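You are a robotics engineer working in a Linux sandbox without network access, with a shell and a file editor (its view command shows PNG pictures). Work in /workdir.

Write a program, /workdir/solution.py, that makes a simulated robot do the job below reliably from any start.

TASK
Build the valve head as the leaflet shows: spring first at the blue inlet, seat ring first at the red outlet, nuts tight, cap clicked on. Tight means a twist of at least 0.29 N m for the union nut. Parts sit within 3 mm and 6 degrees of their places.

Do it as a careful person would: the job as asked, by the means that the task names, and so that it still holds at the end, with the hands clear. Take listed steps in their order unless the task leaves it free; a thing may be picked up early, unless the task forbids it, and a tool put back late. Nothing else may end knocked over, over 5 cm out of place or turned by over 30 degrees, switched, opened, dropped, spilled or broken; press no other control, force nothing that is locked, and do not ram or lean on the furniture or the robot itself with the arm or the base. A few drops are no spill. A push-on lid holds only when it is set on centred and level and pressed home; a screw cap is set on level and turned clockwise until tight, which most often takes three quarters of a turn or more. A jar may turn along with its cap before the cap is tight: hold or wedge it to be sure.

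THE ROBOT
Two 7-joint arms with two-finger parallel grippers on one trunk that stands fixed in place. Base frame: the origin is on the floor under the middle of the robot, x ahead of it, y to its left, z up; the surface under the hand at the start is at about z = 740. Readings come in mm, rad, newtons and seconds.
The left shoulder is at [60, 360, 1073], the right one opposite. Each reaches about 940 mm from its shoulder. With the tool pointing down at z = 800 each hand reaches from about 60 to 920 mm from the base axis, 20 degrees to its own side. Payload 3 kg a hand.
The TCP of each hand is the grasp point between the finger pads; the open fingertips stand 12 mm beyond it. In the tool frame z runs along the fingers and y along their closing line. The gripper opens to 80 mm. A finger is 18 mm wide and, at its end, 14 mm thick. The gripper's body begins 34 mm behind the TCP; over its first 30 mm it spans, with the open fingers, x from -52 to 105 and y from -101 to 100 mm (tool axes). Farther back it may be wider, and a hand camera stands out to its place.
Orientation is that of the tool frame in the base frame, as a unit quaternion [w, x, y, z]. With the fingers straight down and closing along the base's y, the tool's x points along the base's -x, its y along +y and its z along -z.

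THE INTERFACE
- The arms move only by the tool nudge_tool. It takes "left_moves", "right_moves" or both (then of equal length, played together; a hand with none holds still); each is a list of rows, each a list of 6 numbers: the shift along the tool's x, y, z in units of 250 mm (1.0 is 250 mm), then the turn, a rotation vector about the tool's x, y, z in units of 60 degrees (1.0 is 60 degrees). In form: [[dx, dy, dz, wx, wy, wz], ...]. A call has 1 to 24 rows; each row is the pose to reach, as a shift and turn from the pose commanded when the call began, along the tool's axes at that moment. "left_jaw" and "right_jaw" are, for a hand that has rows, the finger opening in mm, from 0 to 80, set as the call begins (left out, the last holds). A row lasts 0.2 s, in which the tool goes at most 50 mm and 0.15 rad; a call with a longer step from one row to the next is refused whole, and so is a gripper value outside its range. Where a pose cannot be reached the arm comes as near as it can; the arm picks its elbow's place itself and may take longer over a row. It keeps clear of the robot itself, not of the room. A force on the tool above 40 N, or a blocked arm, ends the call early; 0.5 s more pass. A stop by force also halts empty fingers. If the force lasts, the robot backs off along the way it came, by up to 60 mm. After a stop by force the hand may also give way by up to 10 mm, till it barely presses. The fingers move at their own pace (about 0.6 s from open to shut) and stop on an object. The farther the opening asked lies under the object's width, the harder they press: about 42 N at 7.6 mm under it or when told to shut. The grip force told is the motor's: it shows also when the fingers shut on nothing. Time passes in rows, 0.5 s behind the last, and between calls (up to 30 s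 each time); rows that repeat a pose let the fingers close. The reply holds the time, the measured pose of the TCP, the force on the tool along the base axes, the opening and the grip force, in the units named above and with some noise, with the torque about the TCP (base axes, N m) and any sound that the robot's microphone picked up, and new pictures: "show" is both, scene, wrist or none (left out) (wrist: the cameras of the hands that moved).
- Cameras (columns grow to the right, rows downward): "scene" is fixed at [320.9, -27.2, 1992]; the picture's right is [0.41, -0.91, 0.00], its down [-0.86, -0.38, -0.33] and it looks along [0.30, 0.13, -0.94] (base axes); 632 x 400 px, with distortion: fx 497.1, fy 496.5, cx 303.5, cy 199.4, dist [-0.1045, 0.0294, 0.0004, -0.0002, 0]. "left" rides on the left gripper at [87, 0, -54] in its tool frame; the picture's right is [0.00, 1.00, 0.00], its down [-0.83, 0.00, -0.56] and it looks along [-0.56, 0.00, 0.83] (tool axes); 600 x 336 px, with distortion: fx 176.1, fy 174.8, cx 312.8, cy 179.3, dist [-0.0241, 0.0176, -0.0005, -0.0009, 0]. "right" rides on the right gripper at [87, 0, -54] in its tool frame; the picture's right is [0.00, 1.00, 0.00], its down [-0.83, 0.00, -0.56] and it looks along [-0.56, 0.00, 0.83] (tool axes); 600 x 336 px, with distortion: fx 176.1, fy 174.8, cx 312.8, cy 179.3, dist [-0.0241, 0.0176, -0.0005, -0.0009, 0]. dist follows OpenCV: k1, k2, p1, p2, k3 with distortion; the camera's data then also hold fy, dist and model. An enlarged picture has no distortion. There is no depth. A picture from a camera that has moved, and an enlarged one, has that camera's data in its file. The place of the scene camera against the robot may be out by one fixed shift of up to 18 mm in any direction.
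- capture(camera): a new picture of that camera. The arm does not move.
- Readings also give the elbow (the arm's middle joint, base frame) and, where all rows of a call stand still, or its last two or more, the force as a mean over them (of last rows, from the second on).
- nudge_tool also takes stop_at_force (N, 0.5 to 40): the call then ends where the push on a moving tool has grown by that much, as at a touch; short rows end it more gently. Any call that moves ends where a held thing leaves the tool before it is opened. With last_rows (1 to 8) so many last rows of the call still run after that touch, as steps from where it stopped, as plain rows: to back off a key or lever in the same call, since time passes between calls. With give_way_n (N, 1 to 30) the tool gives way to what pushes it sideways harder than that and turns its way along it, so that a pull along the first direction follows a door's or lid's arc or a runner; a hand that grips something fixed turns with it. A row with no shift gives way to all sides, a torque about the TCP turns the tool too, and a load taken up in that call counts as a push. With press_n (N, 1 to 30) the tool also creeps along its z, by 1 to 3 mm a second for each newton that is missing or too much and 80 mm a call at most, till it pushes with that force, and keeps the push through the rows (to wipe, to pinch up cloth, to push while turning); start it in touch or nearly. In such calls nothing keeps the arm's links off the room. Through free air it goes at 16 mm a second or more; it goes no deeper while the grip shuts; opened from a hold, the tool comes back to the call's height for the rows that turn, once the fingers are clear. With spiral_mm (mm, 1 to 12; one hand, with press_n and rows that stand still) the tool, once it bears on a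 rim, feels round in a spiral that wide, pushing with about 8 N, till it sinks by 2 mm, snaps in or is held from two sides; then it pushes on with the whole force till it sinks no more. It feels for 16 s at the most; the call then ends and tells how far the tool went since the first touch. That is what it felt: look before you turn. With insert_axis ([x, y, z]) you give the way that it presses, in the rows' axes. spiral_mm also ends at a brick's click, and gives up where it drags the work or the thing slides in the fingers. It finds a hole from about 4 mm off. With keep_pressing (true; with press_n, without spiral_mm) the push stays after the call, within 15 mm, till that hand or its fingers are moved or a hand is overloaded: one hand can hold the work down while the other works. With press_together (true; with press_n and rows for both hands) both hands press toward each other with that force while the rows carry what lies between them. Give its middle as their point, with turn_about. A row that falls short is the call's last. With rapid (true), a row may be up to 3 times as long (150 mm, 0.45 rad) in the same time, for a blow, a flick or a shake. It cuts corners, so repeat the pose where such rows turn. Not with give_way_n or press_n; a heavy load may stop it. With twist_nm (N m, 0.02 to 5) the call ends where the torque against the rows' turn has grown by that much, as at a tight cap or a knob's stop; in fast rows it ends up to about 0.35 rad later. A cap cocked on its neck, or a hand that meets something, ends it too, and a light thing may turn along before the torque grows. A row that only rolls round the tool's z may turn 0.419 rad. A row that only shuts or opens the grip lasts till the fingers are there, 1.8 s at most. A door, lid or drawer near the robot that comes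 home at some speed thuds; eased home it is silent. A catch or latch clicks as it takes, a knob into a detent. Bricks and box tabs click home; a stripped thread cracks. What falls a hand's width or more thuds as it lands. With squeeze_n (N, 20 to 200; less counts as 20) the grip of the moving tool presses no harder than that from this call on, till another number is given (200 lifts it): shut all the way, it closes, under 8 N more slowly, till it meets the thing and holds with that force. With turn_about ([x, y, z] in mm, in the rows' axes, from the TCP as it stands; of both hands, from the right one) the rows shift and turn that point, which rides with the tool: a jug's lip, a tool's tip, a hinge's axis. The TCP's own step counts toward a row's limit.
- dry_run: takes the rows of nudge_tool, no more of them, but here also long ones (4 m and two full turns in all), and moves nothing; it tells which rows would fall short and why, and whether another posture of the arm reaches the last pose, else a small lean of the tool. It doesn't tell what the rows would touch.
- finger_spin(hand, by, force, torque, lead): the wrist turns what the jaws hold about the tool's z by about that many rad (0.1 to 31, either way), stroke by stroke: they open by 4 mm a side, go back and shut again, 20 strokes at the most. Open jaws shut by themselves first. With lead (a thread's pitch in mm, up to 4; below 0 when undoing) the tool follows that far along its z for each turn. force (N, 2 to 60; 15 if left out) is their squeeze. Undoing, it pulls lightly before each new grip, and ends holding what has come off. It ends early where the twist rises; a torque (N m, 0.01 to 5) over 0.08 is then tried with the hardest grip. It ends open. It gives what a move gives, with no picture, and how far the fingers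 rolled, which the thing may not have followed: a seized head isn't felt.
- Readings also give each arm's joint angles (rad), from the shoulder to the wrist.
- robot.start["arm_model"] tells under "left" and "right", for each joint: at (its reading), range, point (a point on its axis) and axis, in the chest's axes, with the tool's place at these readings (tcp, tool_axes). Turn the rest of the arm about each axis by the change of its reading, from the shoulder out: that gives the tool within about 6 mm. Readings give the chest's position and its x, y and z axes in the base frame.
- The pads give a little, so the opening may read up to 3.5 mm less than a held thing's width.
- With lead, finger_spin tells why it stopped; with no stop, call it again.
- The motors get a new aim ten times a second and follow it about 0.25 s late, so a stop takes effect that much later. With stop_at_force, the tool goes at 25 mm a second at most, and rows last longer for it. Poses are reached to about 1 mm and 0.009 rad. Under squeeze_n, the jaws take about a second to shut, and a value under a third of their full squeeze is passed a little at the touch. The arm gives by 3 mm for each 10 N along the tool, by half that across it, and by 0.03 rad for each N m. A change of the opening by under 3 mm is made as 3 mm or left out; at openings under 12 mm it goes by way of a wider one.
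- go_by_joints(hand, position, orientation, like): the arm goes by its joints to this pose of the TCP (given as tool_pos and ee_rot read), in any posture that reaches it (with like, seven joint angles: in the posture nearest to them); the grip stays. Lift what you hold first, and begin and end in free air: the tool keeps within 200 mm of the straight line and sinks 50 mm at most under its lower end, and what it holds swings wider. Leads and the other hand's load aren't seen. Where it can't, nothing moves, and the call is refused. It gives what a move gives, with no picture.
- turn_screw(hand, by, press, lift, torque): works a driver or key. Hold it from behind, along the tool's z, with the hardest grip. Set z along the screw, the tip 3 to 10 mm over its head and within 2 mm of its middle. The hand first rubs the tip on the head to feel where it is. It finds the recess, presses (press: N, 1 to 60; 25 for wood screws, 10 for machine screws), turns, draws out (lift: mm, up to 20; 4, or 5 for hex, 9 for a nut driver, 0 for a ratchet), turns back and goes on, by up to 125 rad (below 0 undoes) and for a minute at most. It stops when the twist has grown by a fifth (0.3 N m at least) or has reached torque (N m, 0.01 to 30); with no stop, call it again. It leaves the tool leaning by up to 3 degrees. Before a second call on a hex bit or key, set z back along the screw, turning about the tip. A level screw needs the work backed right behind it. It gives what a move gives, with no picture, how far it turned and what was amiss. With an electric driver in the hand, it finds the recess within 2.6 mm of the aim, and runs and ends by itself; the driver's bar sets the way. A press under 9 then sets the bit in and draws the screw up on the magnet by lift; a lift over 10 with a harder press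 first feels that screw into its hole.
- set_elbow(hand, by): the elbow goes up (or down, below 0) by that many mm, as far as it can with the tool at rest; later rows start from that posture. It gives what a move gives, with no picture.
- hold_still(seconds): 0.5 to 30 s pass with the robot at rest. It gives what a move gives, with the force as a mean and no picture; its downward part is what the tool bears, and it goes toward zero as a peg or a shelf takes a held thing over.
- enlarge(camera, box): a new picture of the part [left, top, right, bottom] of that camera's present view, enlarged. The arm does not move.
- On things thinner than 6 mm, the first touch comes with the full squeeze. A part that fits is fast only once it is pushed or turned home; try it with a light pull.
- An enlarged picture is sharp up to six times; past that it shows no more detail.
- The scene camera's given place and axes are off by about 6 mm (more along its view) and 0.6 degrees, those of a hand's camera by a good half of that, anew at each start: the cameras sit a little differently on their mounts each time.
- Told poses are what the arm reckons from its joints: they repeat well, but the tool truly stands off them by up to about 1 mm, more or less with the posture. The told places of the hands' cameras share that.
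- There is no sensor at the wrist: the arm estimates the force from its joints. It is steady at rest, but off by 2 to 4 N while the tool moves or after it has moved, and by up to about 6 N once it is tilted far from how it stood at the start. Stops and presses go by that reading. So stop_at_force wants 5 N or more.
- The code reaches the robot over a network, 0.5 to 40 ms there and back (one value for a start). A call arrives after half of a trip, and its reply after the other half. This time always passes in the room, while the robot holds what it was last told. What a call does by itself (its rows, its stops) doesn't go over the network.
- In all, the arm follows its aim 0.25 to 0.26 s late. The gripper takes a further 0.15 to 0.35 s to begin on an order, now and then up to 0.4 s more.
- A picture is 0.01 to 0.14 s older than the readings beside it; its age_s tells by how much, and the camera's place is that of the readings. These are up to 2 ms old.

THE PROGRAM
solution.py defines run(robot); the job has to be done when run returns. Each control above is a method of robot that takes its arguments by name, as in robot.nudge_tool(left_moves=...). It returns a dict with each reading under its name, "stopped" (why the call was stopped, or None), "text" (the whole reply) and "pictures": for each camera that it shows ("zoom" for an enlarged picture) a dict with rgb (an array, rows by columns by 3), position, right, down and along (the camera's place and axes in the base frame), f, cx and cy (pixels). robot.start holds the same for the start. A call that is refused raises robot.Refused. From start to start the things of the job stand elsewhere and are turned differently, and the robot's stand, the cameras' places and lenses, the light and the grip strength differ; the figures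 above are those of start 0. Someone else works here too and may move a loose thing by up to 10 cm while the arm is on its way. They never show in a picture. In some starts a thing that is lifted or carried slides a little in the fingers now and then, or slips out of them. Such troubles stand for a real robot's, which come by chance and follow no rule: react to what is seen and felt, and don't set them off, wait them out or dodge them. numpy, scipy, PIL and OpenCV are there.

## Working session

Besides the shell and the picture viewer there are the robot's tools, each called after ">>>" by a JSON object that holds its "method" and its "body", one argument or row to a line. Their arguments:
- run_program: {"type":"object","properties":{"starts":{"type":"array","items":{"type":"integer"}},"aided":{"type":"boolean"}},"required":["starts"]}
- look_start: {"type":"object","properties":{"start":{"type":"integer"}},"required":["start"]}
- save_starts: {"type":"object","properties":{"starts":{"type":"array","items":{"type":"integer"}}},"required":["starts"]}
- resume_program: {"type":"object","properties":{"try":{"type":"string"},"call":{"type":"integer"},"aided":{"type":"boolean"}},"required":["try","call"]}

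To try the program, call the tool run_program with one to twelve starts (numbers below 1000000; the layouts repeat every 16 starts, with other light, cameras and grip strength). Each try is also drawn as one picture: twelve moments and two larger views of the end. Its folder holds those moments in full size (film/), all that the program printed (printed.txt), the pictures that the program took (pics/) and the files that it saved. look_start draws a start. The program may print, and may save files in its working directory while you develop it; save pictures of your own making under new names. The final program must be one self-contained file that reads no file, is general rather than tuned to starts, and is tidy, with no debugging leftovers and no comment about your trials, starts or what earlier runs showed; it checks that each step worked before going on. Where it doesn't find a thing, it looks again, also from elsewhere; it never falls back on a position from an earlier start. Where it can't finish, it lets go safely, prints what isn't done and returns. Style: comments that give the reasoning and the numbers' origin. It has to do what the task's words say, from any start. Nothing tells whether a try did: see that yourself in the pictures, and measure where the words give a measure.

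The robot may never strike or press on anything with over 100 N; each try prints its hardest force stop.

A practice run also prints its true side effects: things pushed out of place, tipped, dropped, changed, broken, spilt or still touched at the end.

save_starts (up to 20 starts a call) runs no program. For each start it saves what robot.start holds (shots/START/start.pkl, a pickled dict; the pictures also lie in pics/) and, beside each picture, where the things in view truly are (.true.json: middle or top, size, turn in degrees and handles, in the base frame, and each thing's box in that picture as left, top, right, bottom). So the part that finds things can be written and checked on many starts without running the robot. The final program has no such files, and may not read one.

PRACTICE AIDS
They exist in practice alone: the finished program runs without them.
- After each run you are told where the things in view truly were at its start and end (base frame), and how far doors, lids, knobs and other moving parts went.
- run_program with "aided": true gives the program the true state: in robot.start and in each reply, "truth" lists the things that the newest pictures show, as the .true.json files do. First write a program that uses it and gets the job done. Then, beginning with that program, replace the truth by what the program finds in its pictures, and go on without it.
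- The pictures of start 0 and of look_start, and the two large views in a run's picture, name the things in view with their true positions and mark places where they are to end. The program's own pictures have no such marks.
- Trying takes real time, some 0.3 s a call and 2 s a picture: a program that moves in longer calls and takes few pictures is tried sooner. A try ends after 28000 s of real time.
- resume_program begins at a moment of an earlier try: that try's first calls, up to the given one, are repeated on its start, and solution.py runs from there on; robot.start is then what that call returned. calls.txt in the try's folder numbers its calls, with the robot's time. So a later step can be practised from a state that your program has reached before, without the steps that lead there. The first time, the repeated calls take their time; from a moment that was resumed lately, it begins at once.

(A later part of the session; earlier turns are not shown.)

```bash
cd /workdir; cat src/b_robot.py src/c_bench.py
```

```text
# ---------------------------------------------------------------- the hands

DOWN = np.diag([-1.0, 1.0, -1.0])       # fingers down, closing along y, camera toward the robot
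TIP = 12.0                              # the fingertips stand this far beyond the TCP
CAMERA = np.array([87.0, 0.0, -54.0])


def posture(yaw, pitch=0.0):
    """The tool's axes, closing line level. A positive pitch lowers the camera's side."""
    return turn(UP * yaw) @ turn(-EY * pitch) @ DOWN


def slab(xs, ys, zs):
    """Points 5 mm apart over a box given as (from, to) along each axis."""
    return np.array(list(itertools.product(*(np.linspace(a, b, int((b - a) / 5) + 1) for a, b in (xs, ys, zs)))))


# What of the hand can meet something from above or from the side, in the tool frame: the
# gripper's bar, its box, the camera with its bracket, and the wrist.
HULL = np.vstack([slab((-22, 22), (-101, 101), (-34, -34)), slab((-33, 33), (-102, 102), (-60, -60)),
                  slab((-53, -33), (-18, 18), (-45, -45)), slab((-53, -53), (-18, 18), (-90, -50)),
                  slab((66, 106), (-17, 17), (-38, -38)), slab((108, 108), (-17, 17), (-75, -40)),
                  slab((33, 66), (-10, 10), (-70, -70)), *(circle(r, z, 40)[0] for r, z in ((55, -120), (75, -200)))])
BOWL = np.vstack([circle(r, -np.sqrt(58 ** 2 - r ** 2), 24)[0] for r in (10, 25, 39, 50, 57)])    # under the wrist


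def fingers(gap):
    """Points on the fingertips and, wider, on the fingers' backs."""
    one = np.vstack([slab((-9, 9), (0, 15), (TIP, TIP)), slab((-10, 10), (16, 26), (-15, -15))]) + EY * gap / 2
    return np.vstack([one, one * [1, -1, 1]])


class Mishap(Exception):
    """Something went amiss that another attempt may mend."""


class Failure(Exception):
    """The job can't be finished."""


class Rig:
    """The robot, its newest readings and the sounds it has heard."""

    def __init__(self, robot):
        self.robot, self.reading, self.heard = robot, robot.start, ""

    def call(self, name, **arguments):
        try:
            reply = getattr(self.robot, name)(**arguments)
        except self.robot.Refused as refusal:
            raise Mishap(f"the robot refused a call ({refusal})") from refusal
        if "left_tool_pos" in reply:
            self.reading = reply
        self.heard += "".join(line for line in reply["text"].splitlines() if line.startswith("heard"))
        return reply


class Hand:
    """One arm with its gripper and camera."""

    def __init__(self, rig, side):
        self.rig, self.side = rig, side
        self.sign = 1 if side == "left" else -1
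        self.shoulder = np.array([60.0, 360.0 * self.sign, 1073.0])
        self.aim = self.at, self.axes       # the commanded pose, from which rows are reckoned
        picture = rig.robot.start["pictures"][side]
        self.lens = picture["f"], np.array([picture["cx"], picture["cy"]]), np.array(picture["rgb"].shape[1::-1])
        self.camera_axes = self.axes.T @ np.c_[picture["right"], picture["down"], picture["along"]]
        self.mount, self.calibrated = np.zeros(6), False
        self.mat = None                     # the mat's tint in this camera
        self.load, self.load_gap = None, 0  # what it holds, in the tool frame, and at which opening

    def read(self, name):
        return np.array(self.rig.reading[f"{self.side}_{name}"], float)

    @property
    def at(self):
        return self.read("tool_pos")

    @property
    def axes(self):
        return Rotation.from_quat(np.roll(self.read("ee_rot"), -1)).as_matrix()

    @property
    def gap(self):
        return float(self.read("finger_gap"))

    @property
    def held(self):
        """The load in the base frame."""
        return Thing(self.load.shape, self.at + self.axes @ self.load.at, self.axes @ self.load.axes)

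    @held.setter
    def held(self, thing):
        self.load = Thing(thing.shape, (thing.at - self.at) @ self.axes, self.axes.T @ thing.axes, thing.score)

    def outline(self, jaw=None):
        """Points on the hand and its load, in the tool frame, with the fingers as they are and will be."""
        points = [HULL, fingers(self.gap), fingers(self.gap if jaw is None else jaw)]
        if self.load:
            radius, half = self.load.shape.radius, self.load.shape.height / 2
            points += [self.load.placed(circle(r, z, 16)[0]) for r in (radius, radius / 2) for z in (-half, half)]
        return np.vstack(points)

    # The last joint stands at about (yaw - bearing from the shoulder), mirrored for the right
    # arm, and runs from -209 to 119 degrees. Paths are laid in that angle so as never to wrap.
    def split(self, at, axes):
        """A tool orientation as the last joint's angle and a lean (a level rotation vector)."""
        lean = turn_onto(-UP, axes[:, 2])
        roll = self.sign * (heading(-lean.T @ axes[:, 0]) - heading(at - self.shoulder))
        return (roll + 225) % 360 - 225, turn_of(lean)

    def join(self, at, roll, lean):
        return turn(lean) @ posture(self.sign * roll + heading(at - self.shoulder))

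    def wrist(self, at, axes):
        """Where the wrist's joints meet: 207 mm up the tool, and 88 aside toward the shoulder."""
        z = axes[:, 2]
        out = unit(level(at - 207 * z - self.shoulder))
        return at - 207 * z - 88 * unit(out - (out @ z) * z)

    def placed(self, at, axes, outline=HULL):
        """The outline at that pose, and the underside of the wrist, which comes low when the tool
        leans. The forearm bulges out by 70 mm on the wrist's inner side."""
        wrist = self.wrist(at, axes)
        inward = self.sign * unit(np.cross(axes[:, 2], at - wrist))
        return np.vstack([outline @ axes.T + at, wrist + BOWL, wrist + 70 * inward + BOWL])

    def reaches(self, at, axes):
        """Whether the arm gets there with its elbow up, judged from its links: 327 mm to the elbow
        and 393 to the wrist. Some 10 mm and degrees are kept in hand."""
        z, span, wrist = axes[:, 2], at - self.shoulder, self.wrist(at, axes) - self.shoulder
        length, out = norm(wrist), unit(level(wrist))
        # The forearm isn't to swing out beyond both shoulder and hand, where a wall may stand.
        if not 230 + 100 * norm(level(z)) < length < 708 or self.sign * wrist[1] > max(self.sign * span[1], 0) + 30:
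            return False
        # The forearm's axis is 12 degrees steeper than the line from elbow to wrist. The tool can
        # lean outward by 33 degrees more than that axis, but only as long as it doesn't lean aside too.
        slope = angle(wrist, -UP) - np.degrees(np.arccos((length ** 2 + 393 ** 2 - 327 ** 2) / (786 * length))) - 12
        across = np.cross(out, UP)
        bend = slope - np.degrees(np.arctan2(z @ out, -z[2]))
        if bend < min(1.5 * abs(90 - angle(z, across)) - 22, 5):
            return False
        # Leaning aside turns the forearm, and the last joint has to make up for that.
        upright = turn_onto(z, -UP)
        twist = heading(upright @ turn(slope * across) @ -UP) - heading(span) if bend > 5 else 0
        roll = self.split(at, axes)[0]
        return -188 < roll < 98 and -195 < roll - self.sign * ((twist + 180) % 360 - 180) < 105

    def near(self, at, axes):
        """Whether the tool has got to that pose, give or take what friction explains several times over."""
        return norm(self.at - at) < 12 and norm(turn_of(self.axes @ axes.T)) < 6

    def line(self, start, end, step=45.0, turn_step=8.0):
        """The poses of a straight move, one to a row."""
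        (roll0, lean0), (roll1, lean1) = self.split(*start), self.split(*end)
        swing = abs(roll1 - roll0) + norm(lean1 - lean0) + angle(level(start[0] - self.shoulder),
                                                                 level(end[0] - self.shoulder))
        count = int(max(norm(end[0] - start[0]) / step, swing / turn_step)) + 1
        poses = []
        for share in np.arange(1, count + 1) / count:
            at = start[0] + share * (end[0] - start[0])
            poses.append((at, self.join(at, roll0 + share * (roll1 - roll0), lean0 + share * (lean1 - lean0))))
        return poses

    def play(self, poses, trust=0.3, jaw=None, **options):
        """Run through the poses; False if the move was stopped or a pose was out of reach.

        The commanded pose is not told, so it is reckoned, and drawn toward the measured one by
        the share `trust`. In touch that is 0, or the arm's give would be asked for again and again.
        """
        if jaw is not None:
            options[f"{self.side}_jaw"] = float(jaw)
        for first in range(0, len(poses), 16):
            # Should the arm have fallen behind, it catches up in rows of its own.
            (at, axes), part = self.aim, poses[first:first + 16]
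            part = (self.line(self.aim, part[0], 48, 8.4)[:-1] + part)[:24]
            rows = [np.r_[(p - at) @ axes / 250, turn_of(axes.T @ r) / 60].tolist() for p, r in part]
            reply = self.rig.call("nudge_tool", **{f"{self.side}_moves": rows}, **options)
            if reply["stopped"] or "out of reach" in reply["text"]:
                self.aim = self.at, self.axes
                return False
            at, axes = part[-1]
            self.aim = at + trust * (self.at - at), turn(trust * turn_of(self.axes @ axes.T)) @ axes
        return True

    def go_by_joints(self, at, axes, like):
        quaternion = np.roll(Rotation.from_matrix(axes).as_quat(), 1)
        with contextlib.suppress(Mishap):       # then the arm stays as it is
            self.rig.call("go_by_joints", hand=self.side, position=at.tolist(), orientation=quaternion.tolist(),
                          like=np.asarray(like, float).tolist())

    def tuck(self, slack):
        """Swing the elbow in if it has strayed by more than `slack` degrees of the first joint.
        False if it is still astray, as it stays while the upper arm stands upright.

        Rolling the tool lets the elbow drift sideways, and a wall stands some 70 mm from it.
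        The first joint is held up to 10 degrees off the wrist's bearing, to the side that
        brings the elbow inward: that changes with the lean of the upper arm (second joint).
        """
        if angle(self.axes[:, 2], -UP) > 27 and self.sign * self.read("elbow")[1] < 385:
            return True     # with the tool leaning far, the arm may need its elbow where it has put it
        joints = np.full(7, np.inf)
        for _ in range(4):
            before, joints = joints, np.degrees(self.read("joint angles"))
            bearing = -self.sign * heading(self.at - 207 * self.axes[:, 2] - self.shoulder)
            error = bearing + np.clip(joints[1] / 3, -10, 10) - joints[0]
            if abs(error) < slack or abs(joints[0] - before[0]) < 3:
                break
            # In steps of 25 degrees at most, so that the tool hardly leaves its place.
            change = np.clip(error, -25, 25) * np.array([1, 0, -1.1, 0, joints[1] / 45, 0, -abs(joints[1]) / 80])
            self.go_by_joints(*self.aim, np.radians(joints + change))
        return abs(error) < slack + 8

    def unwind(self, at):
        """Go up and over to a place in free air, and there take a posture like the one at the start."""
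        for corner in (level(self.at) + UP * max(at[2], self.at[2]), at):
            self.move(corner, self.axes)
        self.go_by_joints(at, DOWN, self.rig.robot.start[f"{self.side}_joint angles"])
        self.aim = self.at, self.axes

    def sweep(self, way):
        """Follow the corners of a way through free air, minding the elbow, the more so far out.
        False if the arm was stopped or could not follow."""
        poses = [pose for leg in zip([self.aim, *way], way) for pose in self.line(*leg, 35, 8)]
        while poses:
            count = 9 if self.tuck(6 if max(self.sign * at[1] for at, _ in poses) > 150 else 20) else 3
            part, poses = poses[:count], poses[count:]
            if not (self.near(*self.aim) and self.play(part) and self.near(*part[-1])):
                self.aim = self.at, self.axes
                return False
        return True

    def move(self, at, axes=None, step=45.0, turn_step=8.0, **options):
        """A straight move, with one more row to come to rest in."""
        poses = self.line(self.aim, (at, self.aim[1] if axes is None else axes), step, turn_step)
        return self.play(poses + poses[-1:], **options)

    def feel(self, at, axes=None, step=4.0, force=7.0, trust=0.3):
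        """A slow move that ends at a touch (the force reading is off by up to 4 N while moving)."""
        return self.move(at, axes, step, trust=trust, stop_at_force=force)

    def settle(self, at, axes, within=0.6):
        """Joint friction leaves the tool up to 1 mm off its aim: correct that in small moves."""
        for _ in range(5):
            if norm(level(at - self.at)) < within and abs(at[2] - self.at[2]) < 1.3 * within:
                break
            self.move(at, axes, trust=0.6)

    def open(self, gap):
        for _ in range(3):
            if abs(self.gap - gap) > 3:     # the gripper makes no smaller change
                self.play([self.aim] * 2, trust=0, jaw=gap)

    def shut(self, force):
        """Close with that force and wait till the fingers stand."""
        for _ in range(4):
            self.play([self.aim] * 2, trust=0, jaw=0, squeeze_n=force)
            if self.read("grip_force") > 10:
                break

    def look(self, point, radius):
        """An enlarged picture that takes in `radius` mm round the point."""
        f, middle, size = self.lens
        q = ((point - self.at) @ self.axes - CAMERA) @ self.camera_axes
        half = np.array([1.8, 1.0]) * np.clip(f * radius * norm(q) / q[2] ** 2, 28, size[1] / 2.1)
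        centre = np.clip(middle + f * q[:2] / q[2], half, size - half)
        reply = self.rig.call("enlarge", camera=self.side, box=np.r_[centre - half, centre + half].tolist())
        return View(reply["pictures"]["zoom"], self.mount, self.mat, Thing(Fingers(self.gap), self.at, self.axes))


def viewpoint(target, axes, distance, slant):
    """Where the TCP must be for the camera to see the target `slant` degrees off the fingers'
    direction. The picture is free from -9 degrees to 47, where the fingertips begin."""
    return target - axes @ (CAMERA + distance * (turn(-EY * slant) @ UP))


# ---------------------------------------------------------------- the bench

def morph(mask, operation, size):
    return cv2.morphologyEx(mask.astype(np.uint8), operation, np.ones(size)) > 0


class Bench:
    """What is known of the bench, on a grid of 2 mm: its height, its free mat, the things on it."""
    CORNER, CELL, SIZE = np.array([200.0, -700.0]), 2.0, (500, 700)

    def __init__(self):
        self.top = 740.0        # as told, till a fingertip has measured it
        self.loose, self.rack = [], None
        self.stacks = {}        # by colour: the port, then what has been fitted to it
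        self.surveys = {}       # by hand: its newest pictures of the whole bench
        self.places = np.dstack(np.meshgrid(*map(np.arange, self.SIZE), indexing="ij")) * self.CELL + self.CORNER
        self.tall = np.zeros(self.SIZE)             # the height of leaflets and walls
        self.fence = np.zeros(self.SIZE)            # the same over the floor, widened by 12 mm
        self.clutter = np.zeros(self.SIZE, bool)    # where something else lies on the mat
        self.edge = np.zeros(self.SIZE, bool)       # before the bench's front edge
        self.bare = np.zeros(self.SIZE, bool)       # where there has been mat, or a part of this job

    @property
    def fitted(self):
        return [thing for stack in self.stacks.values() for thing in stack]

    def listed(self, shape):
        return [thing for thing in self.loose if thing.shape is shape]

    def note(self, thing):
        """List a loose part; it is no longer something unknown on the mat."""
        self.loose.append(thing)
        under = self.distance(thing.at) < thing.extent[0] + 10
        self.clutter &= ~under
        self.bare |= under

    def neighbours(self, thing):
        """The other things that may hide a part of this one."""
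        return [other for other in self.loose + self.fitted if other is not thing and norm(other.at - thing.at) < 130]

    def cell(self, points):
        index = np.round((points[..., :2] - self.CORNER) / self.CELL).astype(int)
        return tuple(np.moveaxis(index.clip(0, np.array(self.SIZE) - 1), -1, 0))

    def distance(self, point):
        return np.hypot(self.places[..., 0] - point[0], self.places[..., 1] - point[1])

    def cells(self, height):
        return np.dstack([self.places, np.full(self.SIZE, self.top + height)])

    def from_above(self, view, colour, height):
        """The view's mask of that colour, laid on the cells at that height over the bench."""
        return view.sample(view.paint(colour), self.cells(height))

    def cover(self, views):
        """The share of the views in which something hides the mat, at the height of a part's middle."""
        seen = sum(view.shows(self.cells(10)) for view in views)
        return 1 - sum(self.from_above(view, "mat", 10) for view in views) / np.maximum(seen, 1)

    def chart(self):
        """Mark what is not mat. Areas broader than the body (90 mm) are leaflets, walls or unseen."""
        views = [view for views in self.surveys.values() for view in views]
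        mat = sum(self.from_above(view, "mat", 0) for view in views) > 0.6
        mat = morph(mat, cv2.MORPH_OPEN, (3, 3))
        flat = morph(mat, cv2.MORPH_CLOSE, (1, 11))     # closes over the strips of tape
        broad = morph(~flat, cv2.MORPH_OPEN, (45, 45))
        # Before the bench's front edge there is only air. A leaflet leans back from its foot by
        # about 25 degrees, so a broad thing is taken to rise by 2.4 mm for each mm behind its front,
        # which makes a wall too tall to pass over. What no picture shows is as tall as a leaflet.
        behind_edge = (np.cumsum(flat, 0) > 20) | (flat.sum(0) <= 20)
        seen = np.any([view.shows(self.cells(0)) for view in views], axis=0)
        self.tall = np.minimum(np.cumsum(broad & behind_edge, 0) * self.CELL * 2.4, np.where(seen, 900, 330)) * broad
        self.fence = self.widen(self.top + self.tall, 12)
        self.bare |= morph(self.cover(views) < 0.2, cv2.MORPH_ERODE, (5, 5))
        self.clutter = ~mat
        self.clutter[broad & ~behind_edge] = False
        self.edge = ~behind_edge

    def find(self, shape, views, lift=0.0, colour=None):
        """Things of that shape with their foot `lift` over the bench, the best match first.

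        Places where the colour lies in a ring of the right size, and not round about it, are
        tried against the outline in the two nearest views, each alone: that needs no calibration.
        """
        radius, height = shape.face
        rings = [abs(np.hypot(*np.indices((41, 41)) - 20) * self.CELL - r) < 2.5 for r in (radius, shape.radius + 8)]
        kernel = rings[0] / rings[0].sum() - rings[1] / rings[1].sum()
        share = np.max([cv2.filter2D(self.from_above(view, colour or shape.colour, lift + height), -1, kernel)
                        for view in views], axis=0) * (self.tall == 0) * (self.body(self.cells(0), 4) == 0)
        found = []
        for _ in range(12):
            if share.max() < 0.06:
                break
            guess = Thing(shape, [*self.places.reshape(-1, 2)[share.argmax()], self.top + lift + shape.height / 2])
            share[self.distance(guess.at) < shape.radius + 6] = 0
            brim = guess.placed(circle(shape.radius, height - shape.height / 2, 12)[0])
            clear = [view for view in views if view.unhidden(brim, self.fitted).mean() > 0.7]
            matches = []
            for view in sorted(clear, key=lambda view: norm(view.eye - guess.at))[:2]:
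                matches.append(search(guess, [view], 8, self.fitted, step=1.0))
                matches[-1].score *= min(1, 2 * colour_share(matches[-1], view, self.fitted))
            if matches:
                best = max(matches, key=lambda thing: thing.score)
                found.append(Thing(shape, best.at, best.axes, np.mean([best.score] + [m.score for m in matches])))
        return sorted(found, key=lambda thing: -thing.score)

    def find_body(self, views):
        """The two ports, by their coloured bands; they stand 92 mm apart. False if not seen."""
        stacks, self.stacks = self.stacks, {}
        pairs = [pair for pair in itertools.product(*(self.find(PORT, views, 0, c)[:3] for c in ("blue", "red")))
                 if abs(norm(pair[0].at - pair[1].at) - 92) < 8]
        self.stacks = stacks
        if not pairs:
            return False
        for colour, port in zip(("blue", "red"), max(pairs, key=lambda pair: pair[0].score + pair[1].score)):
            self.shift(self.stacks.setdefault(colour, [port]), port.at - self.stacks[colour][0].at)
        return True

    def find_rack(self, views):
        """It runs along the bench, and shows as a white strip of its size with mat all round."""
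        white = np.max([self.from_above(view, "white", 6) for view in views], axis=0) * (self.tall == 0)
        share = 1.7 * ndimage.uniform_filter(white, (30, 106)) - ndimage.uniform_filter(white, (40, 116))
        at = np.r_[self.places.reshape(-1, 2)[share.argmax()], self.top]
        views = sorted(views, key=lambda view: norm(view.eye - at))[:3]
        rack = max((refine(search(Thing(RACK, at, turn(UP * yaw)), views, 10, step=1.4), views, turns(UP))
                    for yaw in (0, 180)), key=lambda thing: thing.score)
        if rack.score > 0.3:
            self.rack = rack

    def body(self, points, margin):
        """Its height under the points, with everything widened by the margin: a block of 148 by
        54 by 28 mm, the two ports, and a stub at the left of the way from inlet to outlet."""
        if not self.stacks:
            return 0 * points[..., 0]
        blue, red = (stack[0].at for stack in self.stacks.values())
        along = unit(level(red - blue))
        u, v = abs((points - (blue + red) / 2) @ along), (points - blue) @ np.cross(UP, along)
        block = (u < 74 + margin) & (abs(v) < 27 + margin) | (u < 13 + margin) & (abs(v - 27) < 14 + margin)
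        return np.maximum(28 * block, PORT.height * (np.hypot(u - 46, v) < PORT.radius + margin))

    def ground(self, points, margin):
        """The height of the mat, the rack or the body under the points."""
        rack = RACK.relief(self.rack.own(points), margin) if self.rack else 0
        return self.top + np.maximum(rack, self.body(points, margin))

    def standing(self, shape, at):
        """A part that stands on the mat there."""
        return Thing(shape, level(at) + UP * (self.top + shape.height / 2))

    def stands(self, thing):
        """Whether it stands upright on the mat, as far as pictures tell."""
        return thing.tilt < 8 and abs(thing.foot[2] - self.top) < 2.5 and self.ground(thing.at, 6) == self.top

    def fits_in(self, thing):
        """Whether a part could be there: not in the ground, and not where another one is."""
        points = thing.placed(thing.shape.outline(300 * UP)[0])
        others = self.neighbours(thing)
        sunk = points[:, 2] < np.minimum(self.ground(points, -2), self.top + 28) - 3
        for other in others:
            sunk |= other.shape.contains(other.own(points))
        return sunk.mean() < 0.1 and all(norm(other.at - thing.at) > 12 for other in others)

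    def identify(self, shape, near, reach, views):
        """A part within reach of that place, however it lies and on whatever; None if there is none.

        Every orientation is sought in each view at the heights of the mat, the block and the ports.
        A single view hardly tells the height, so each find is then slid along its ray till all agree."""
        found, lifts = [], (4, 30, 60) if self.body(near, reach) else (4,)
        for view, axes, lift in itertools.product(views, lies(shape), lifts):
            guess = Thing(shape, near, axes)
            guess.at[2] = self.top + lift + guess.extent[1]
            guess = search(guess, [view], reach, step=2.0, spun=False)
            ray = (view.eye - guess.at) / (view.eye - guess.at)[2]
            moves, matcher = np.array(shifts(*np.outer(np.arange(-16, 17), ray))), Matcher(guess, views)
            scores = matcher.scores(moves, 1.4)
            found.append(matcher.moved(moves[scores.argmax()], scores.max()))
        matches = []
        for guess in [thing for thing in sorted(found, key=lambda thing: -thing.score) if self.fits_in(thing)][:8]:
            others = self.neighbours(guess)
            for size in (1, 0.5):
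                freedoms = shifts(1.5 * size * UP) + turns(*8 * size * guess.axes.T[:2]) * (shape is not BALL)
                guess = refine(search(guess, views, 3, others), views, freedoms, others)
            if self.fits_in(guess) and np.median([colour_share(guess, view, others) for view in views]) > 0.25:
                matches.append(guess)
        least = 0.33 if shape is GASKET else 0.4        # edge-on, its lines run into each other
        return max((thing for thing in matches if thing.score > least), key=lambda thing: thing.score, default=None)

    def strays(self, views):
        """The places where something that isn't listed has come to lie on the mat."""
        seen = np.any([view.shows(self.cells(10)) for view in views], axis=0)
        new = self.cover(views) * seen * self.bare * (self.heights(6, 0) <= self.top + 1)
        new = ndimage.gaussian_filter(new, 3)
        return list(self.cells(0)[(new > 0.25) & (new == ndimage.maximum_filter(new, 25))])

    def room(self, without=None):
        """How far each cell is from anything that isn't bare mat."""
        free = (self.heights(0, without=without) <= self.top + 1) & ~self.edge
        return ndimage.distance_transform_edt(free) * self.CELL

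    @staticmethod
    def shift(stack, by):
        for thing in stack:
            thing.at = thing.at + by

    def take_stock(self, views, wanted, mistaken):
        """List the loose parts anew; `wanted` holds the shape of each part still to be fitted."""
        if not self.rack:
            self.find_rack(views)
        self.clutter &= (self.body(self.cells(0), 22) == 0) & (self.ground(self.cells(0), 12) == self.top)
        # The gaskets lie on a rack, 6 to 14 mm up. Where shapes compete for a place, the larger
        # has an advantage: the hole of a nut may pass for a ball, but not the other way round.
        found = [thing for shape in set(wanted) for lift in ((11, 0) if shape is GASKET else (0,))
                 for thing in self.find(shape, views, lift) if thing.score > 0.4
                 and not any(other.shape is shape and norm(level(other.at - thing.at)) < 9 for other in mistaken)]
        found.sort(key=lambda thing: -thing.score - 0.01 * max(thing.shape.radius, 18))
        found += [thing for thing in self.loose if not any(view.shows(thing.at, 30) for view in views)]
        self.loose = []
        for thing in found:
            if len(self.listed(thing.shape)) < wanted.count(thing.shape) and all(
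                    norm(level(thing.at - other.at)) > 0.8 * (thing.shape.radius + other.shape.radius)
                    for other in self.loose):
                self.note(thing)

    def heights(self, margin, clutter=70, without=None, astray=0):
        """Height map with everything widened by the margin, and the loose parts by `astray` more.
        What isn't known is as tall as the tallest things on the bench, the ports and the valves next door."""
        heights = self.top + np.max([self.body(self.cells(0), 0), self.tall, clutter * self.clutter], axis=0)
        if not (without and without.shape is GASKET):      # its grip is fitted to the rack more finely
            heights = np.maximum(heights, self.ground(self.cells(0), 1))
        for thing in self.loose + self.fitted:
            if thing is not without:
                under = self.distance(thing.at) < thing.extent[0] + 1 + astray * (thing in self.loose)
                heights[under] = np.maximum(heights[under], thing.at[2] + thing.extent[1])
        return self.widen(heights, margin)

    def widen(self, heights, margin):
        size = 2 * round(margin / self.CELL) + 1
        return cv2.dilate(heights.astype(np.float32), cv2.getStructuringElement(cv2.MORPH_ELLIPSE, (size, size)))

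    def overlap(self, heights, points):
        """How far these points would have to rise to be clear."""
        return float((heights[self.cell(points)] - points[:, 2]).max())
```

```bash
cd /workdir; sed -n 1,430p src/d_job.py
```

```text
# ---------------------------------------------------------------- the job

# The leaflet's steps, each with the height of the fitted part's middle over the bench (the port's
# floor and the parts' heights added up). The outlet's nut goes on before the inlet's.
Step = collections.namedtuple("Step", "shape colour height")
STEPS = [Step(*step) for step in (
    (SPRING, "blue", 24.5), (RING, "red", 20), (BALL, "blue", 41), (BALL, "red", 33), (RING, "blue", 53),
    (SPRING, "red", 49), (GASKET, "blue", 62), (GASKET, "red", 62), (TAIL, "blue", 86.5), (NOZZLE, "red", 91),
    (NUT, "red", 67), (NUT, "blue", 67), (CAP, "red", 113))]

# tips: the fingertips' height over the part's foot; width: what the gripper reads on it; sink: how
# far the foot goes into the port (the cap: over the nozzle) before it is let go; slack: by how
# much it may stop short of that. The fingers can't follow into a port, so small parts are held
# high up and sunk till the tips reach the rim. The flanges and the nut come to rest 2 mm in.
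# A gasket is squashed to 24 mm to get a hold on it, and springs back as it drops into its recess.
Hold = collections.namedtuple("Hold", "tips width sink slack")
HOLDS = {SPRING: Hold(11, 28.5, 10, 3), RING: Hold(8, 28.5, 8, 2.5), BALL: Hold(7, 20.5, 7, 3),
         GASKET: Hold(0, 24, 0, 2), TAIL: Hold(22, 19.8, 3, 3.8), NOZZLE: Hold(14, 18.2, 3, 3.8),
         NUT: Hold(11, 53, 2.5, 4), CAP: Hold(6, 18.2, 12, 4)}

Grip = collections.namedtuple("Grip", "hand at axes gap")
PITCHES = 0, 10, -10, 15, -15, 20, -20, 25, -25, 32, -32, -40, -48      # a leaning hand reaches farther
LEANS = -48, 25         # the farthest pitches at which the hand can bring its fingertips to the mat
# What the fingertips sweep as they close on a gasket from 45 mm to 24, from the point between them.
STROKE = np.array(list(itertools.product(np.linspace(-9, 9, 13), np.r_[-36.5:-12:11j, 12:36.5:11j], [0])))


class Job:
    def __init__(self, robot):
        self.rig, self.bench = Rig(robot), Bench()
        self.hands = Hand(self.rig, "left"), Hand(self.rig, "right")
        self.hand = None            # the one at work; the other is parked
        self.main = self.hands[0]   # the one that reaches both ports
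        self.steps = list(STEPS)    # those still to do
        self.ready = False          # whether the load sits in the fingers as the port needs it
        self.delivered = False      # whether this step's part may be in the port by now
        self.looks = 0              # how many surveys and hunts have been made
        self.trails = {}            # by shape: where a part was last seen before it went missing
        self.mistaken = []          # what a survey has shown in this step that wasn't there
        self.bad_grips = []         # those that have failed in this step
        self.clearance = 10         # kept under the hand and its load on the way

    # ------------------------------------------------------------ getting about

    def use(self, hand):
        """Park the other arm beside the trunk, and bring this one over the bench."""
        if hand is not self.hand:
            self.park(self.hands[hand is self.hands[0]])
            self.hand = hand
            hand.sweep([(self.lookout(hand), DOWN)] * 2)
            if hand.mat is None:
                view = hand.look(level(hand.at) + UP * self.bench.top, 150)
                hand.mat = np.median(tint(view.rgb)[..., :2], axis=(0, 1))

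    def lookout(self, hand):
        """A place over the near half of the bench, higher than anything that stands there."""
        return np.array([520.0, 160.0 * hand.sign, self.bench.top + 280])

    def park(self, hand):
        if hand is self.hand:
            self.travel(self.lookout(hand), DOWN)
        hand.sweep([(np.array([400.0, 340.0 * hand.sign - 40, self.bench.top + 300]), DOWN)])

    def route(self, at, axes, outline):
        """The poses of the lowest way there, and how high each must be at least.

        Someone may have moved a loose part by 100 mm since it was seen, so the hand keeps over
        it that far round. Where it would swing into a leaflet or a wall, it draws back before it
        turns; only where that doesn't help does it pass closer than 12 mm.
        """
        hand, start, end = self.hand, self.hand.aim, (at, axes)
        back = [(p + 130 * unit(level(self.lookout(hand) - p)), r) for p, r in (start, end)]
        for margin in (12, 6, 0):
            heights, routes = self.bench.heights(margin, astray=90), []
            for corners in ([start, end], [start, back[0], end], [start, back[1], end], [start, *back, end]):
                poses = [start] + [pose for leg in zip(corners, corners[1:]) for pose in hand.line(*leg, 20, 7)]
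                floor = np.array([p[2] + self.bench.overlap(heights, hand.placed(p, r, outline)) for p, r in poses])
                floor += self.clearance
                cost = max(floor.max(), start[0][2], at[2], self.bench.top + 165) + 10 * len(corners)
                routes.append((cost, poses, floor))
            _, poses, floor = min(routes, key=lambda route: route[0])
            if floor.max() < self.bench.top + 320 + self.clearance:
                return poses, floor
        raise Mishap("a wall or a leaflet is in the hand's way")

    def travel(self, at, axes, jaw=None):
        """Go there with room to spare all round, ending higher if need be. A load is carried low."""
        hand, start = self.hand, self.hand.aim
        poses, floor = self.route(at, axes, hand.outline(jaw))
        last = max(at[2], floor[-1])
        floor = ndimage.maximum_filter1d(floor, 3)
        floor[[0, -1]] = np.maximum(floor[[0, -1]], [start[0][2], last])
        if hand.load:
            floor = ndimage.grey_closing(floor, 7, mode="nearest")
        else:
            floor = np.maximum(floor, [p[2] for p, _ in poses])
            floor = np.minimum(np.maximum.accumulate(floor), np.maximum.accumulate(floor[::-1])[::-1])
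        way = [(level(p) + UP * z, r) for (p, r), z in zip(poses, floor)]
        # The arm lags by a quarter of a second; repeated poses keep it from cutting the corners.
        arrived = ((floor[0] < start[0][2] + 2 or hand.move(*way[0], step=25))
                   and hand.sweep([*way[1:], way[-1], *[(level(at) + UP * last, axes)] * 2]))
        self.check_grip()
        if not arrived:
            if self.clearance > 10:
                hand.unwind(self.lookout(hand))
            self.clearance = min(self.clearance + 20, 50)
            raise Mishap("the arm was stopped on its way")
        if jaw is not None:
            hand.open(jaw)

    def attains(self, at, axes):
        """Whether the working hand can get to that pose, well clear of leaflets and walls."""
        return self.hand.reaches(at, axes) and self.bench.overlap(self.bench.fence, self.hand.placed(at, axes)) < 0

    def view(self, target, axes, distance, slant, radius):
        self.travel(viewpoint(target, axes, distance, slant), axes)
        return self.hand.look(target, radius)

    # ------------------------------------------------------------ getting to know the bench

    def survey(self):
        """Overlapping pictures of all that this arm can reach, the last row leaning to see farther.
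        Each survey is taken from places a little aside from those of the one before."""
        views, aside = [], -30 * abs(toward(50 * self.looks) - EX) * [0.8, self.hand.sign, 0]
        self.looks += 1
        for row, (x, pitch) in enumerate(((440, 0), (570, 0), (700, 0), (810, 22))):
            for y in (360 if row else 310, 160, -30)[::(-1) ** row]:
                target = np.array([x, y * self.hand.sign, self.bench.top]) + aside
                axes = posture(0, pitch)
                if self.bench.overlap(self.bench.fence, self.hand.placed(viewpoint(target, axes, 346, 15), axes)) < 40:
                    views.append(self.view(target, axes, 346, 15, 150))
        self.bench.surveys[self.hand] = views
        self.bench.chart()
        return views

    def take_stock(self, views):
        self.bench.take_stock(views, [step.shape for step in self.steps], self.mistaken)

    def begin(self):
        """Find the body, calibrate the camera on it, touch it for its height, and list the parts."""
        bench = self.bench
        for hand in self.hands:
            self.use(hand)
            views = self.survey()
            if bench.find_body(views):
                break
        else:
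            raise Mishap("the valve body is nowhere to be seen")
        port, sights = self.sight_port()
        self.calibrate(port, sights, 4.0)
        self.touch(port)
        self.calibrate(port, sights, 0.15)
        for view in views:
            view.correct(hand.mount)
        bench.chart()
        bench.find_body(views)
        self.take_stock(views)
        self.main = next((hand for hand in self.hands if all(
            hand.reaches(stack[0].at + 45 * UP, posture(0)) for stack in bench.stacks.values())), hand)

    def landmark(self, stack):
        """What shows best where a port is: its rim, or the nut that covers that."""
        return next((thing for thing in stack if thing.shape is NUT), stack[0])

    def sight_port(self):
        """Pictures of the nearer port from all sides, from near and far, and with the tool leaning."""
        hand = self.hand
        mark = min(map(self.landmark, self.bench.stacks.values()), key=lambda thing: norm(thing.at - hand.shoulder))
        sights = []
        for yaw, pitch, distance, slant in ((0, 0, 230, 20), (0, 0, 130, 8), (70, 0, 140, 35), (0, 20, 150, 25),
                                            (0, -20, 150, 42), (-70, 0, 140, 35), (0, 0, 140, 35)):
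            axes = posture(heading(mark.at - hand.shoulder) + yaw, pitch)
            if self.attains(viewpoint(mark.top, axes, distance, slant), axes):
                sights.append(self.view(mark.top, axes, distance, slant, 42))
        return mark, sights

    def calibrate(self, mark, sights, height_doubt):
        """Find the camera's error on its mount that makes all the sights agree on the mark's top."""
        hand = self.hand
        for _ in range(2):
            seen = []
            for view in sights:
                view.correct(hand.mount)
                others, ray = self.bench.neighbours(mark), unit(mark.top - view.eye)
                match = refine(search(mark, [view], 14, others), [view], shifts(4 * ray), others)
                if match.score > 0.45:
                    seen.append((view, (match.top - view.eye) @ view.axes))
            if len(seen) < 4:
                raise Mishap("the port doesn't show well enough to calibrate the camera")

            def errors(x):
                # Doubts: the mount as told; a sight 0.25 mm across the ray and 1 mm along it.
                errors = [x[:3] / 3.5, x[3:6] / 0.35, [(x[8] - mark.top[2]) / height_doubt]]
                for view, own in seen:
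                    view.correct(x[:6])
                    error = (x[6:] - view.eye) @ view.axes - own
                    errors.append((error - 0.75 * (error @ unit(own)) * unit(own)) / 0.25)
                return np.concatenate(errors)

            x = least_squares(errors, np.r_[hand.mount, mark.top], loss="soft_l1", f_scale=2).x
            hand.mount, hand.calibrated = x[:6], True
            stack = next(stack for stack in self.bench.stacks.values() if mark in stack)
            self.bench.shift(stack, (x[6:] - mark.top) * [1, 1, height_doubt > 1])

    def touch(self, port):
        """Set both fingertips on the port's rim: a picture tells heights less well than that."""
        hand, axes = self.hand, self.hand.aim[1]
        self.travel(port.top + UP * (TIP + 10), axes, jaw=27)
        if hand.feel(port.top + UP * (TIP - 8), step=1.5, force=6):
            raise Mishap("the fingertips found no rim on the port")
        self.bench.top = hand.at[2] - TIP - PORT.height
        for stack in self.bench.stacks.values():
            stack[0].at[2] = self.bench.top + PORT.height / 2

    def employ(self, hand):
        """Take up work with that hand, calibrating its camera the first time."""
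        self.use(hand)
        if not hand.calibrated:
            self.calibrate(*self.sight_port(), 0.15)

    def hunt(self, shape, near, reach):
        """Look at a place from three sides for a part that may have fallen over, or onto something."""
        hand, target = self.hand, level(near) + UP * (self.bench.top + 20)
        self.looks += 1
        bearing = heading(target - hand.shoulder) + 25 * (self.looks % 3 - 1)
        poses = [(posture(bearing + yaw, pitch), 150 + 1.5 * reach, slant) for yaw, pitch, slant in (
            (60, 0, 25), (0, 0, 2), (-60, 0, 25), (0, 0, 42), (-30, 0, 42), (30, 0, 42),
            (0, 22, 20), (-25, 18, 40), (25, 18, 40), (0, 25, 42))]
        poses = [pose for pose in poses if self.attains(viewpoint(target, *pose), pose[0])][:3]
        views = [self.view(target, *pose, reach + 30) for pose in poses]
        thing = self.bench.identify(shape, target, reach, views) if len(views) > 1 else None
        if thing:
            thing = self.bench.standing(shape, thing.at) if self.bench.stands(thing) else thing
            thing.certain = True
            self.bench.note(thing)
        return thing

    def doubt(self, thing):
        """Look for a listed part anew from close by."""
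        self.bench.loose.remove(thing)
        if not self.hunt(thing.shape, thing.at, 24):
            self.forget(thing.shape, thing.at)
            self.mistaken.append(thing)

    def locate(self, shape):
        """The nearest part of that shape. If none is listed, survey the bench again, then hunt at what
        is new on the mat, where the part went missing and round the body; then the same with the other arm."""
        bench = self.bench
        for hand in (None, self.main, *self.hands[::-1], *self.hands[::-1]):
            if hand:
                self.employ(hand)
                views = self.survey()
                self.take_stock(views)
                ports = [stack[0].at for stack in bench.stacks.values()]
                trail = self.trails.get(shape, ports[0])
                places = [(at, 28) for at in sorted(bench.strays(views), key=lambda at: norm(at - trail))[:3]]
                places += [(at, 58) for at in sorted(ports, key=lambda at: norm(at - trail))]
                places += [(trail, 50)] * all(norm(level(at - trail)) > 40 for at in ports)
                for near, reach in places:
                    if bench.listed(shape) or self.hunt(shape, near, reach):
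                        break
            if bench.listed(shape):
                return min(bench.listed(shape), key=lambda thing: norm(thing.at - self.hand.at))
        raise Failure(f"no {shape.name} is to be seen")

    def forget(self, shape, at):
        """A part has gone missing there: strike all of its shape off the list, so that they are sought anew."""
        self.trails[shape] = at
        self.bench.loose = [thing for thing in self.bench.loose if thing.shape is not shape]

    # ------------------------------------------------------------ picking up

    def grip_at(self, hand, thing, axes):
        """The grip with these axes, and a cost for what it lacks."""
        shape = thing.shape
        if thing.tilt > 50:
            # One that has fallen over is taken round its middle (the nozzle where it is still
            # thick), or as little higher as keeps the fingertips off the ground.
            at, y = thing.foot + min(shape.height / 2, 23) * thing.axis, axes[:, 1]
            gap = max(HOLDS[shape].width + 12, 2 * shape.radius + 6)
            swept = at + np.vstack([fingers(gap), fingers(HOLDS[shape].width)]) @ axes.T
            rise = max((self.bench.ground(swept, 3) - swept[:, 2]).max() + 1.5, 0) / (1 - y[2] ** 2)
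            return Grip(hand, at + rise * (UP - y * y[2]), axes, gap), 3 * max(rise - 7, 0) ** 2 + 20 * abs(y[2])
        if shape is not GASKET:
            at = thing.foot + HOLDS[shape].tips * thing.axis - TIP * axes[:, 2]
            return Grip(hand, at, axes, HOLDS[shape].width + 22), 0
        # A gasket is 4 mm thick, and pops out from under fingertips that take in less than 3 of them
        # on its lower side. Rails and cups stand in their way, so places a little aside are tried too.
        aside = np.array(list(itertools.product(range(-7, 8), range(-4, 5, 2), [0])))
        tips = thing.at + aside @ axes.T
        swept = tips[:, None] + STROKE @ axes.T
        droop = shape.radius * abs(thing.axis @ axes[:, 1])
        depth = np.minimum((swept[..., 2] - self.bench.ground(swept, 1.2)).min(1) - 0.4, droop + 3)
        tips -= depth[:, None] * UP
        costs = (6 * np.maximum(droop + 2.5 - depth, 0) ** 2 + 1.5 * droop + 0.7 * abs(aside[:, 1])
                 + (((thing.at - tips) @ axes[:, 0]) / 4) ** 4)
        return Grip(hand, tips[costs.argmin()] - TIP * axes[:, 2], axes, 45), costs.min()

    @staticmethod
    def postures(thing):
        """The tool's axes worth trying. A part that lies is taken across its axis, if need be from
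        a little aside. If it leans, the closing line leans with it, as far as there is room for that."""
        if 50 < thing.tilt < 130:
            return [turn(roll * thing.axis) @ posture(heading(thing.axis) + flip, pitch)
                    for roll, flip, pitch in itertools.product(range(-24, 25, 8), (0, 180), PITCHES)]
        lines = [(yaw, toward(yaw + 90)) for yaw in range(-180, 180, 10)]
        return [turn_onto(y, unit(y - share * thing.axis * (thing.axis @ y))) @ posture(yaw, pitch)
                for pitch, (yaw, y), share in itertools.product(PITCHES, lines, (0, 0.6, 1)[:1 + 2 * (thing.tilt > 3)])]

    def plan(self, thing):
        """The best grip: within reach, with room round the hand, and if it can be, ready to insert."""
        bench = self.bench
        solid = [bench.heights(margin, 0, thing) for margin in (2, 6, 10, 16)]
        unknown = bench.heights(6, 70, thing)
        options = []
        for hand, axes in itertools.product(self.hands, self.postures(thing)):
            at = thing.at - 8 * axes[:, 2]
            if hand.reaches(at, axes) and hand.reaches(at + 70 * UP, axes) and abs(axes[2, 1]) < 0.6:
                direct = angle(axes[:, 2], -UP) < 0.5 and hand is self.main and thing.tilt < 6
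                cost = 8 * (not direct) + 8 * (hand is not self.main) + 7 * (hand is not self.hand)
                cost += 0.2 * angle(axes[:, 2], -UP) + 0.012 * norm(turn_of(axes @ hand.axes.T))
                cost += 0.006 * abs(hand.split(at, axes)[0])
                cost += 6 * sum(norm(turn_of(axes @ bad.axes.T)) < 25 for bad in self.bad_grips)
                # The tilt that is left when the hand has leant as far as it can to stand the part up.
                left = min(angle(posture(0, lean) @ axes.T @ thing.axis, UP) for lean in (*LEANS, 0))
                cost += 0.7 * max(left - 24, 0)
                options.append((cost, hand, axes))
        best = 200, None        # a grip that lacks more would hardly take hold
        for cost, hand, axes in sorted(options, key=lambda option: option[0]):
            if cost >= best[0]:
                break
            grip, lack = self.grip_at(hand, thing, axes)
            points = hand.placed(grip.at, axes, np.vstack([HULL, fingers(grip.gap)]) - UP)
            met = [bench.overlap(heights, points) > 0 for heights in (*solid, unknown)]
            eye = grip.at + 55 * UP + axes @ CAMERA
            hidden = bench.overlap(solid[1], np.linspace(thing.at, eye, 30)[3:]) > 0
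            cost += lack + np.dot(met, (np.inf if met[0] else 0, 12, 4, 2, 3)) + 5 * hidden
            best = min(best, (cost, grip), key=lambda option: option[0])
        if best[1] is None:
            (self.shove if thing.certain else self.doubt)(thing)
            raise Mishap(f"there was no room to take the {thing.shape.name}")
        return best[1]

    def shove(self, thing):
        """Push a part by 30 to 80 mm with the shut fingers, the way that leaves it the most room."""
        bench, tool, tips = self.bench, np.vstack([HULL, fingers(0)]), fingers(0)[fingers(0)[:, 2] == TIP]
        narrow, wide, room = bench.heights(0, 0, thing), bench.heights(2, 0, thing), bench.room(thing)
        skin = thing.placed(thing.shape.outline(300 * UP)[0])
        options = []
        for hand, bearing, yaw, pitch, aside in itertools.product(self.hands, range(0, 360, 15), range(0, 360, 90),
                                                                  (0, 20, -20, -35), (0, 8, -8)):
            way, axes = toward(bearing), posture(bearing + yaw, pitch)
            pads = (tips - TIP * UP) @ axes.T
            behind = ((skin - thing.at) @ way).min() - (pads @ way).max() - 5
            start = (thing.at + behind * way + aside * np.cross(UP, way) - TIP * axes[:, 2]
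                     - UP * (pads[:, 2].min() + thing.extent[1] / 2))
            if not hand.reaches(start + 40 * UP, axes):
                continue
            steps, points = np.outer(np.arange(0, 81, 10), way), hand.placed(start, axes, tool)
            rises = np.maximum.accumulate([max(bench.overlap(wide, points + step) + 1, 0) for step in steps])
            low = rises < 0.8 * thing.extent[1]
            if low.sum() > 3 and hand.reaches(start + steps[low][-1], axes):
                step, rise, path = steps[low][-1], rises[low][-1], skin + steps[low, None]
                cost = (600 * (narrow[bench.cell(path)] > path[..., 2] + 4).mean() + abs(pitch) / 4 + abs(aside)
                        + rise - min(room[bench.cell(thing.at + step)], 60) + 10 * (hand is not self.hand)
                        + 30 * sum(norm(level(bad.at - start)) < 20 for bad in self.bad_grips))
                options.append((cost, Grip(hand, start + rise * UP, axes, 0), step))
        if not options:
            raise Failure(f"the {thing.shape.name} lies where the fingers can't get at it")
        _, push, step = min(options, key=lambda option: option[0])
        self.bad_grips.append(push)
        self.employ(push.hand)
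        self.travel(push.at + 40 * UP, push.axes, jaw=0)
        if self.hand.feel(push.at, step=3):
            self.hand.feel(push.at + step, step=3)
            self.hand.move(self.hand.aim[0] - 4 * unit(step))
        self.forget(thing.shape, thing.at + step)

    def examine(self, thing):
        """Look at a loose part from close by and put its place right."""
        hand, bench, shape, others = self.hand, self.bench, thing.shape, self.bench.neighbours(thing)
        views = [hand.look(thing.at, thing.extent[0] + 22)]
        if shape is not GASKET and bench.stands(thing):
            match = refine(search(thing, views, 14, others), views, (), others)
        else:
            # It may lean on something, at a height that only a second look from the side can tell.
            guesses = [thing] + [Thing(shape, thing.at, axes) for axes in lies(shape)[:7] if shape is GASKET]
            match = max((search(guess, views, 14, others) for guess in guesses), key=lambda match: match.score)
            leans = turns(*6 * match.axes.T[:2]) * (shape is not BALL)
            freedoms = leans + shifts(4 * unit(match.at - views[0].eye))
            match = refine(match, views, freedoms, others)
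            if match.score > 0.4:
                axes = [posture(heading(-hand.axes[:, 0]) + yaw, pitch)
                        for pitch in (0, 20, -30) for yaw in (-50, 50, -90, 90, 0, -135, 135, 180)]
                poses = [(viewpoint(match.at, r, 145, slant), r) for r in axes for slant in (33, 44)]
                pose = next((pose for pose in poses if self.attains(*pose) and angle(
                    pose[0] + pose[1] @ CAMERA - match.at, views[0].eye - match.at) > 24), None)
                if pose:
                    self.travel(*pose)
                    views.append(hand.look(match.at, match.extent[0] + 22))
                match = refine(match, views, freedoms, others)
            if shape is GASKET:
                # Where that has it within 2 mm of resting on something, it does rest there.
                underside = match.placed(np.vstack([circle(r, -2, 48)[0] for r in (12.5, 15, 17.5)]))
                afloat = (underside[:, 2] - bench.ground(underside, 0)).min()
                if abs(afloat) < 2:
                    match.at[2] -= afloat
                    match = refine(match, views, turns(EX, EY), others)
        likely = match.score > 0.5 and colour_share(match, views[0], others) > 0.25
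        if not (likely or thing.certain and match.score > 0.35):
            self.bad_grips.append(Grip(hand, *hand.aim, hand.gap))
            self.doubt(thing)
            raise Mishap(f"the {shape.name} is not where and as it was thought to be")
        thing.at, thing.axes = match.at, match.axes

    def pick(self, shape):
        thing = self.locate(shape)
        grip = self.plan(thing)
        for _ in range(3):
            self.employ(grip.hand)
            self.travel(grip.at + 55 * UP, grip.axes, jaw=grip.gap)
            self.examine(thing)
            before, grip = grip, self.plan(thing)
            if grip.hand is before.hand:
                break
        hand, bench = self.hand, self.bench
        if shape is GASKET or norm(turn_of(grip.axes @ before.axes.T)) > 1 or norm(grip.at - before.at) > 8:
            # Look once more from this very posture, in which the arm's small errors cancel.
```

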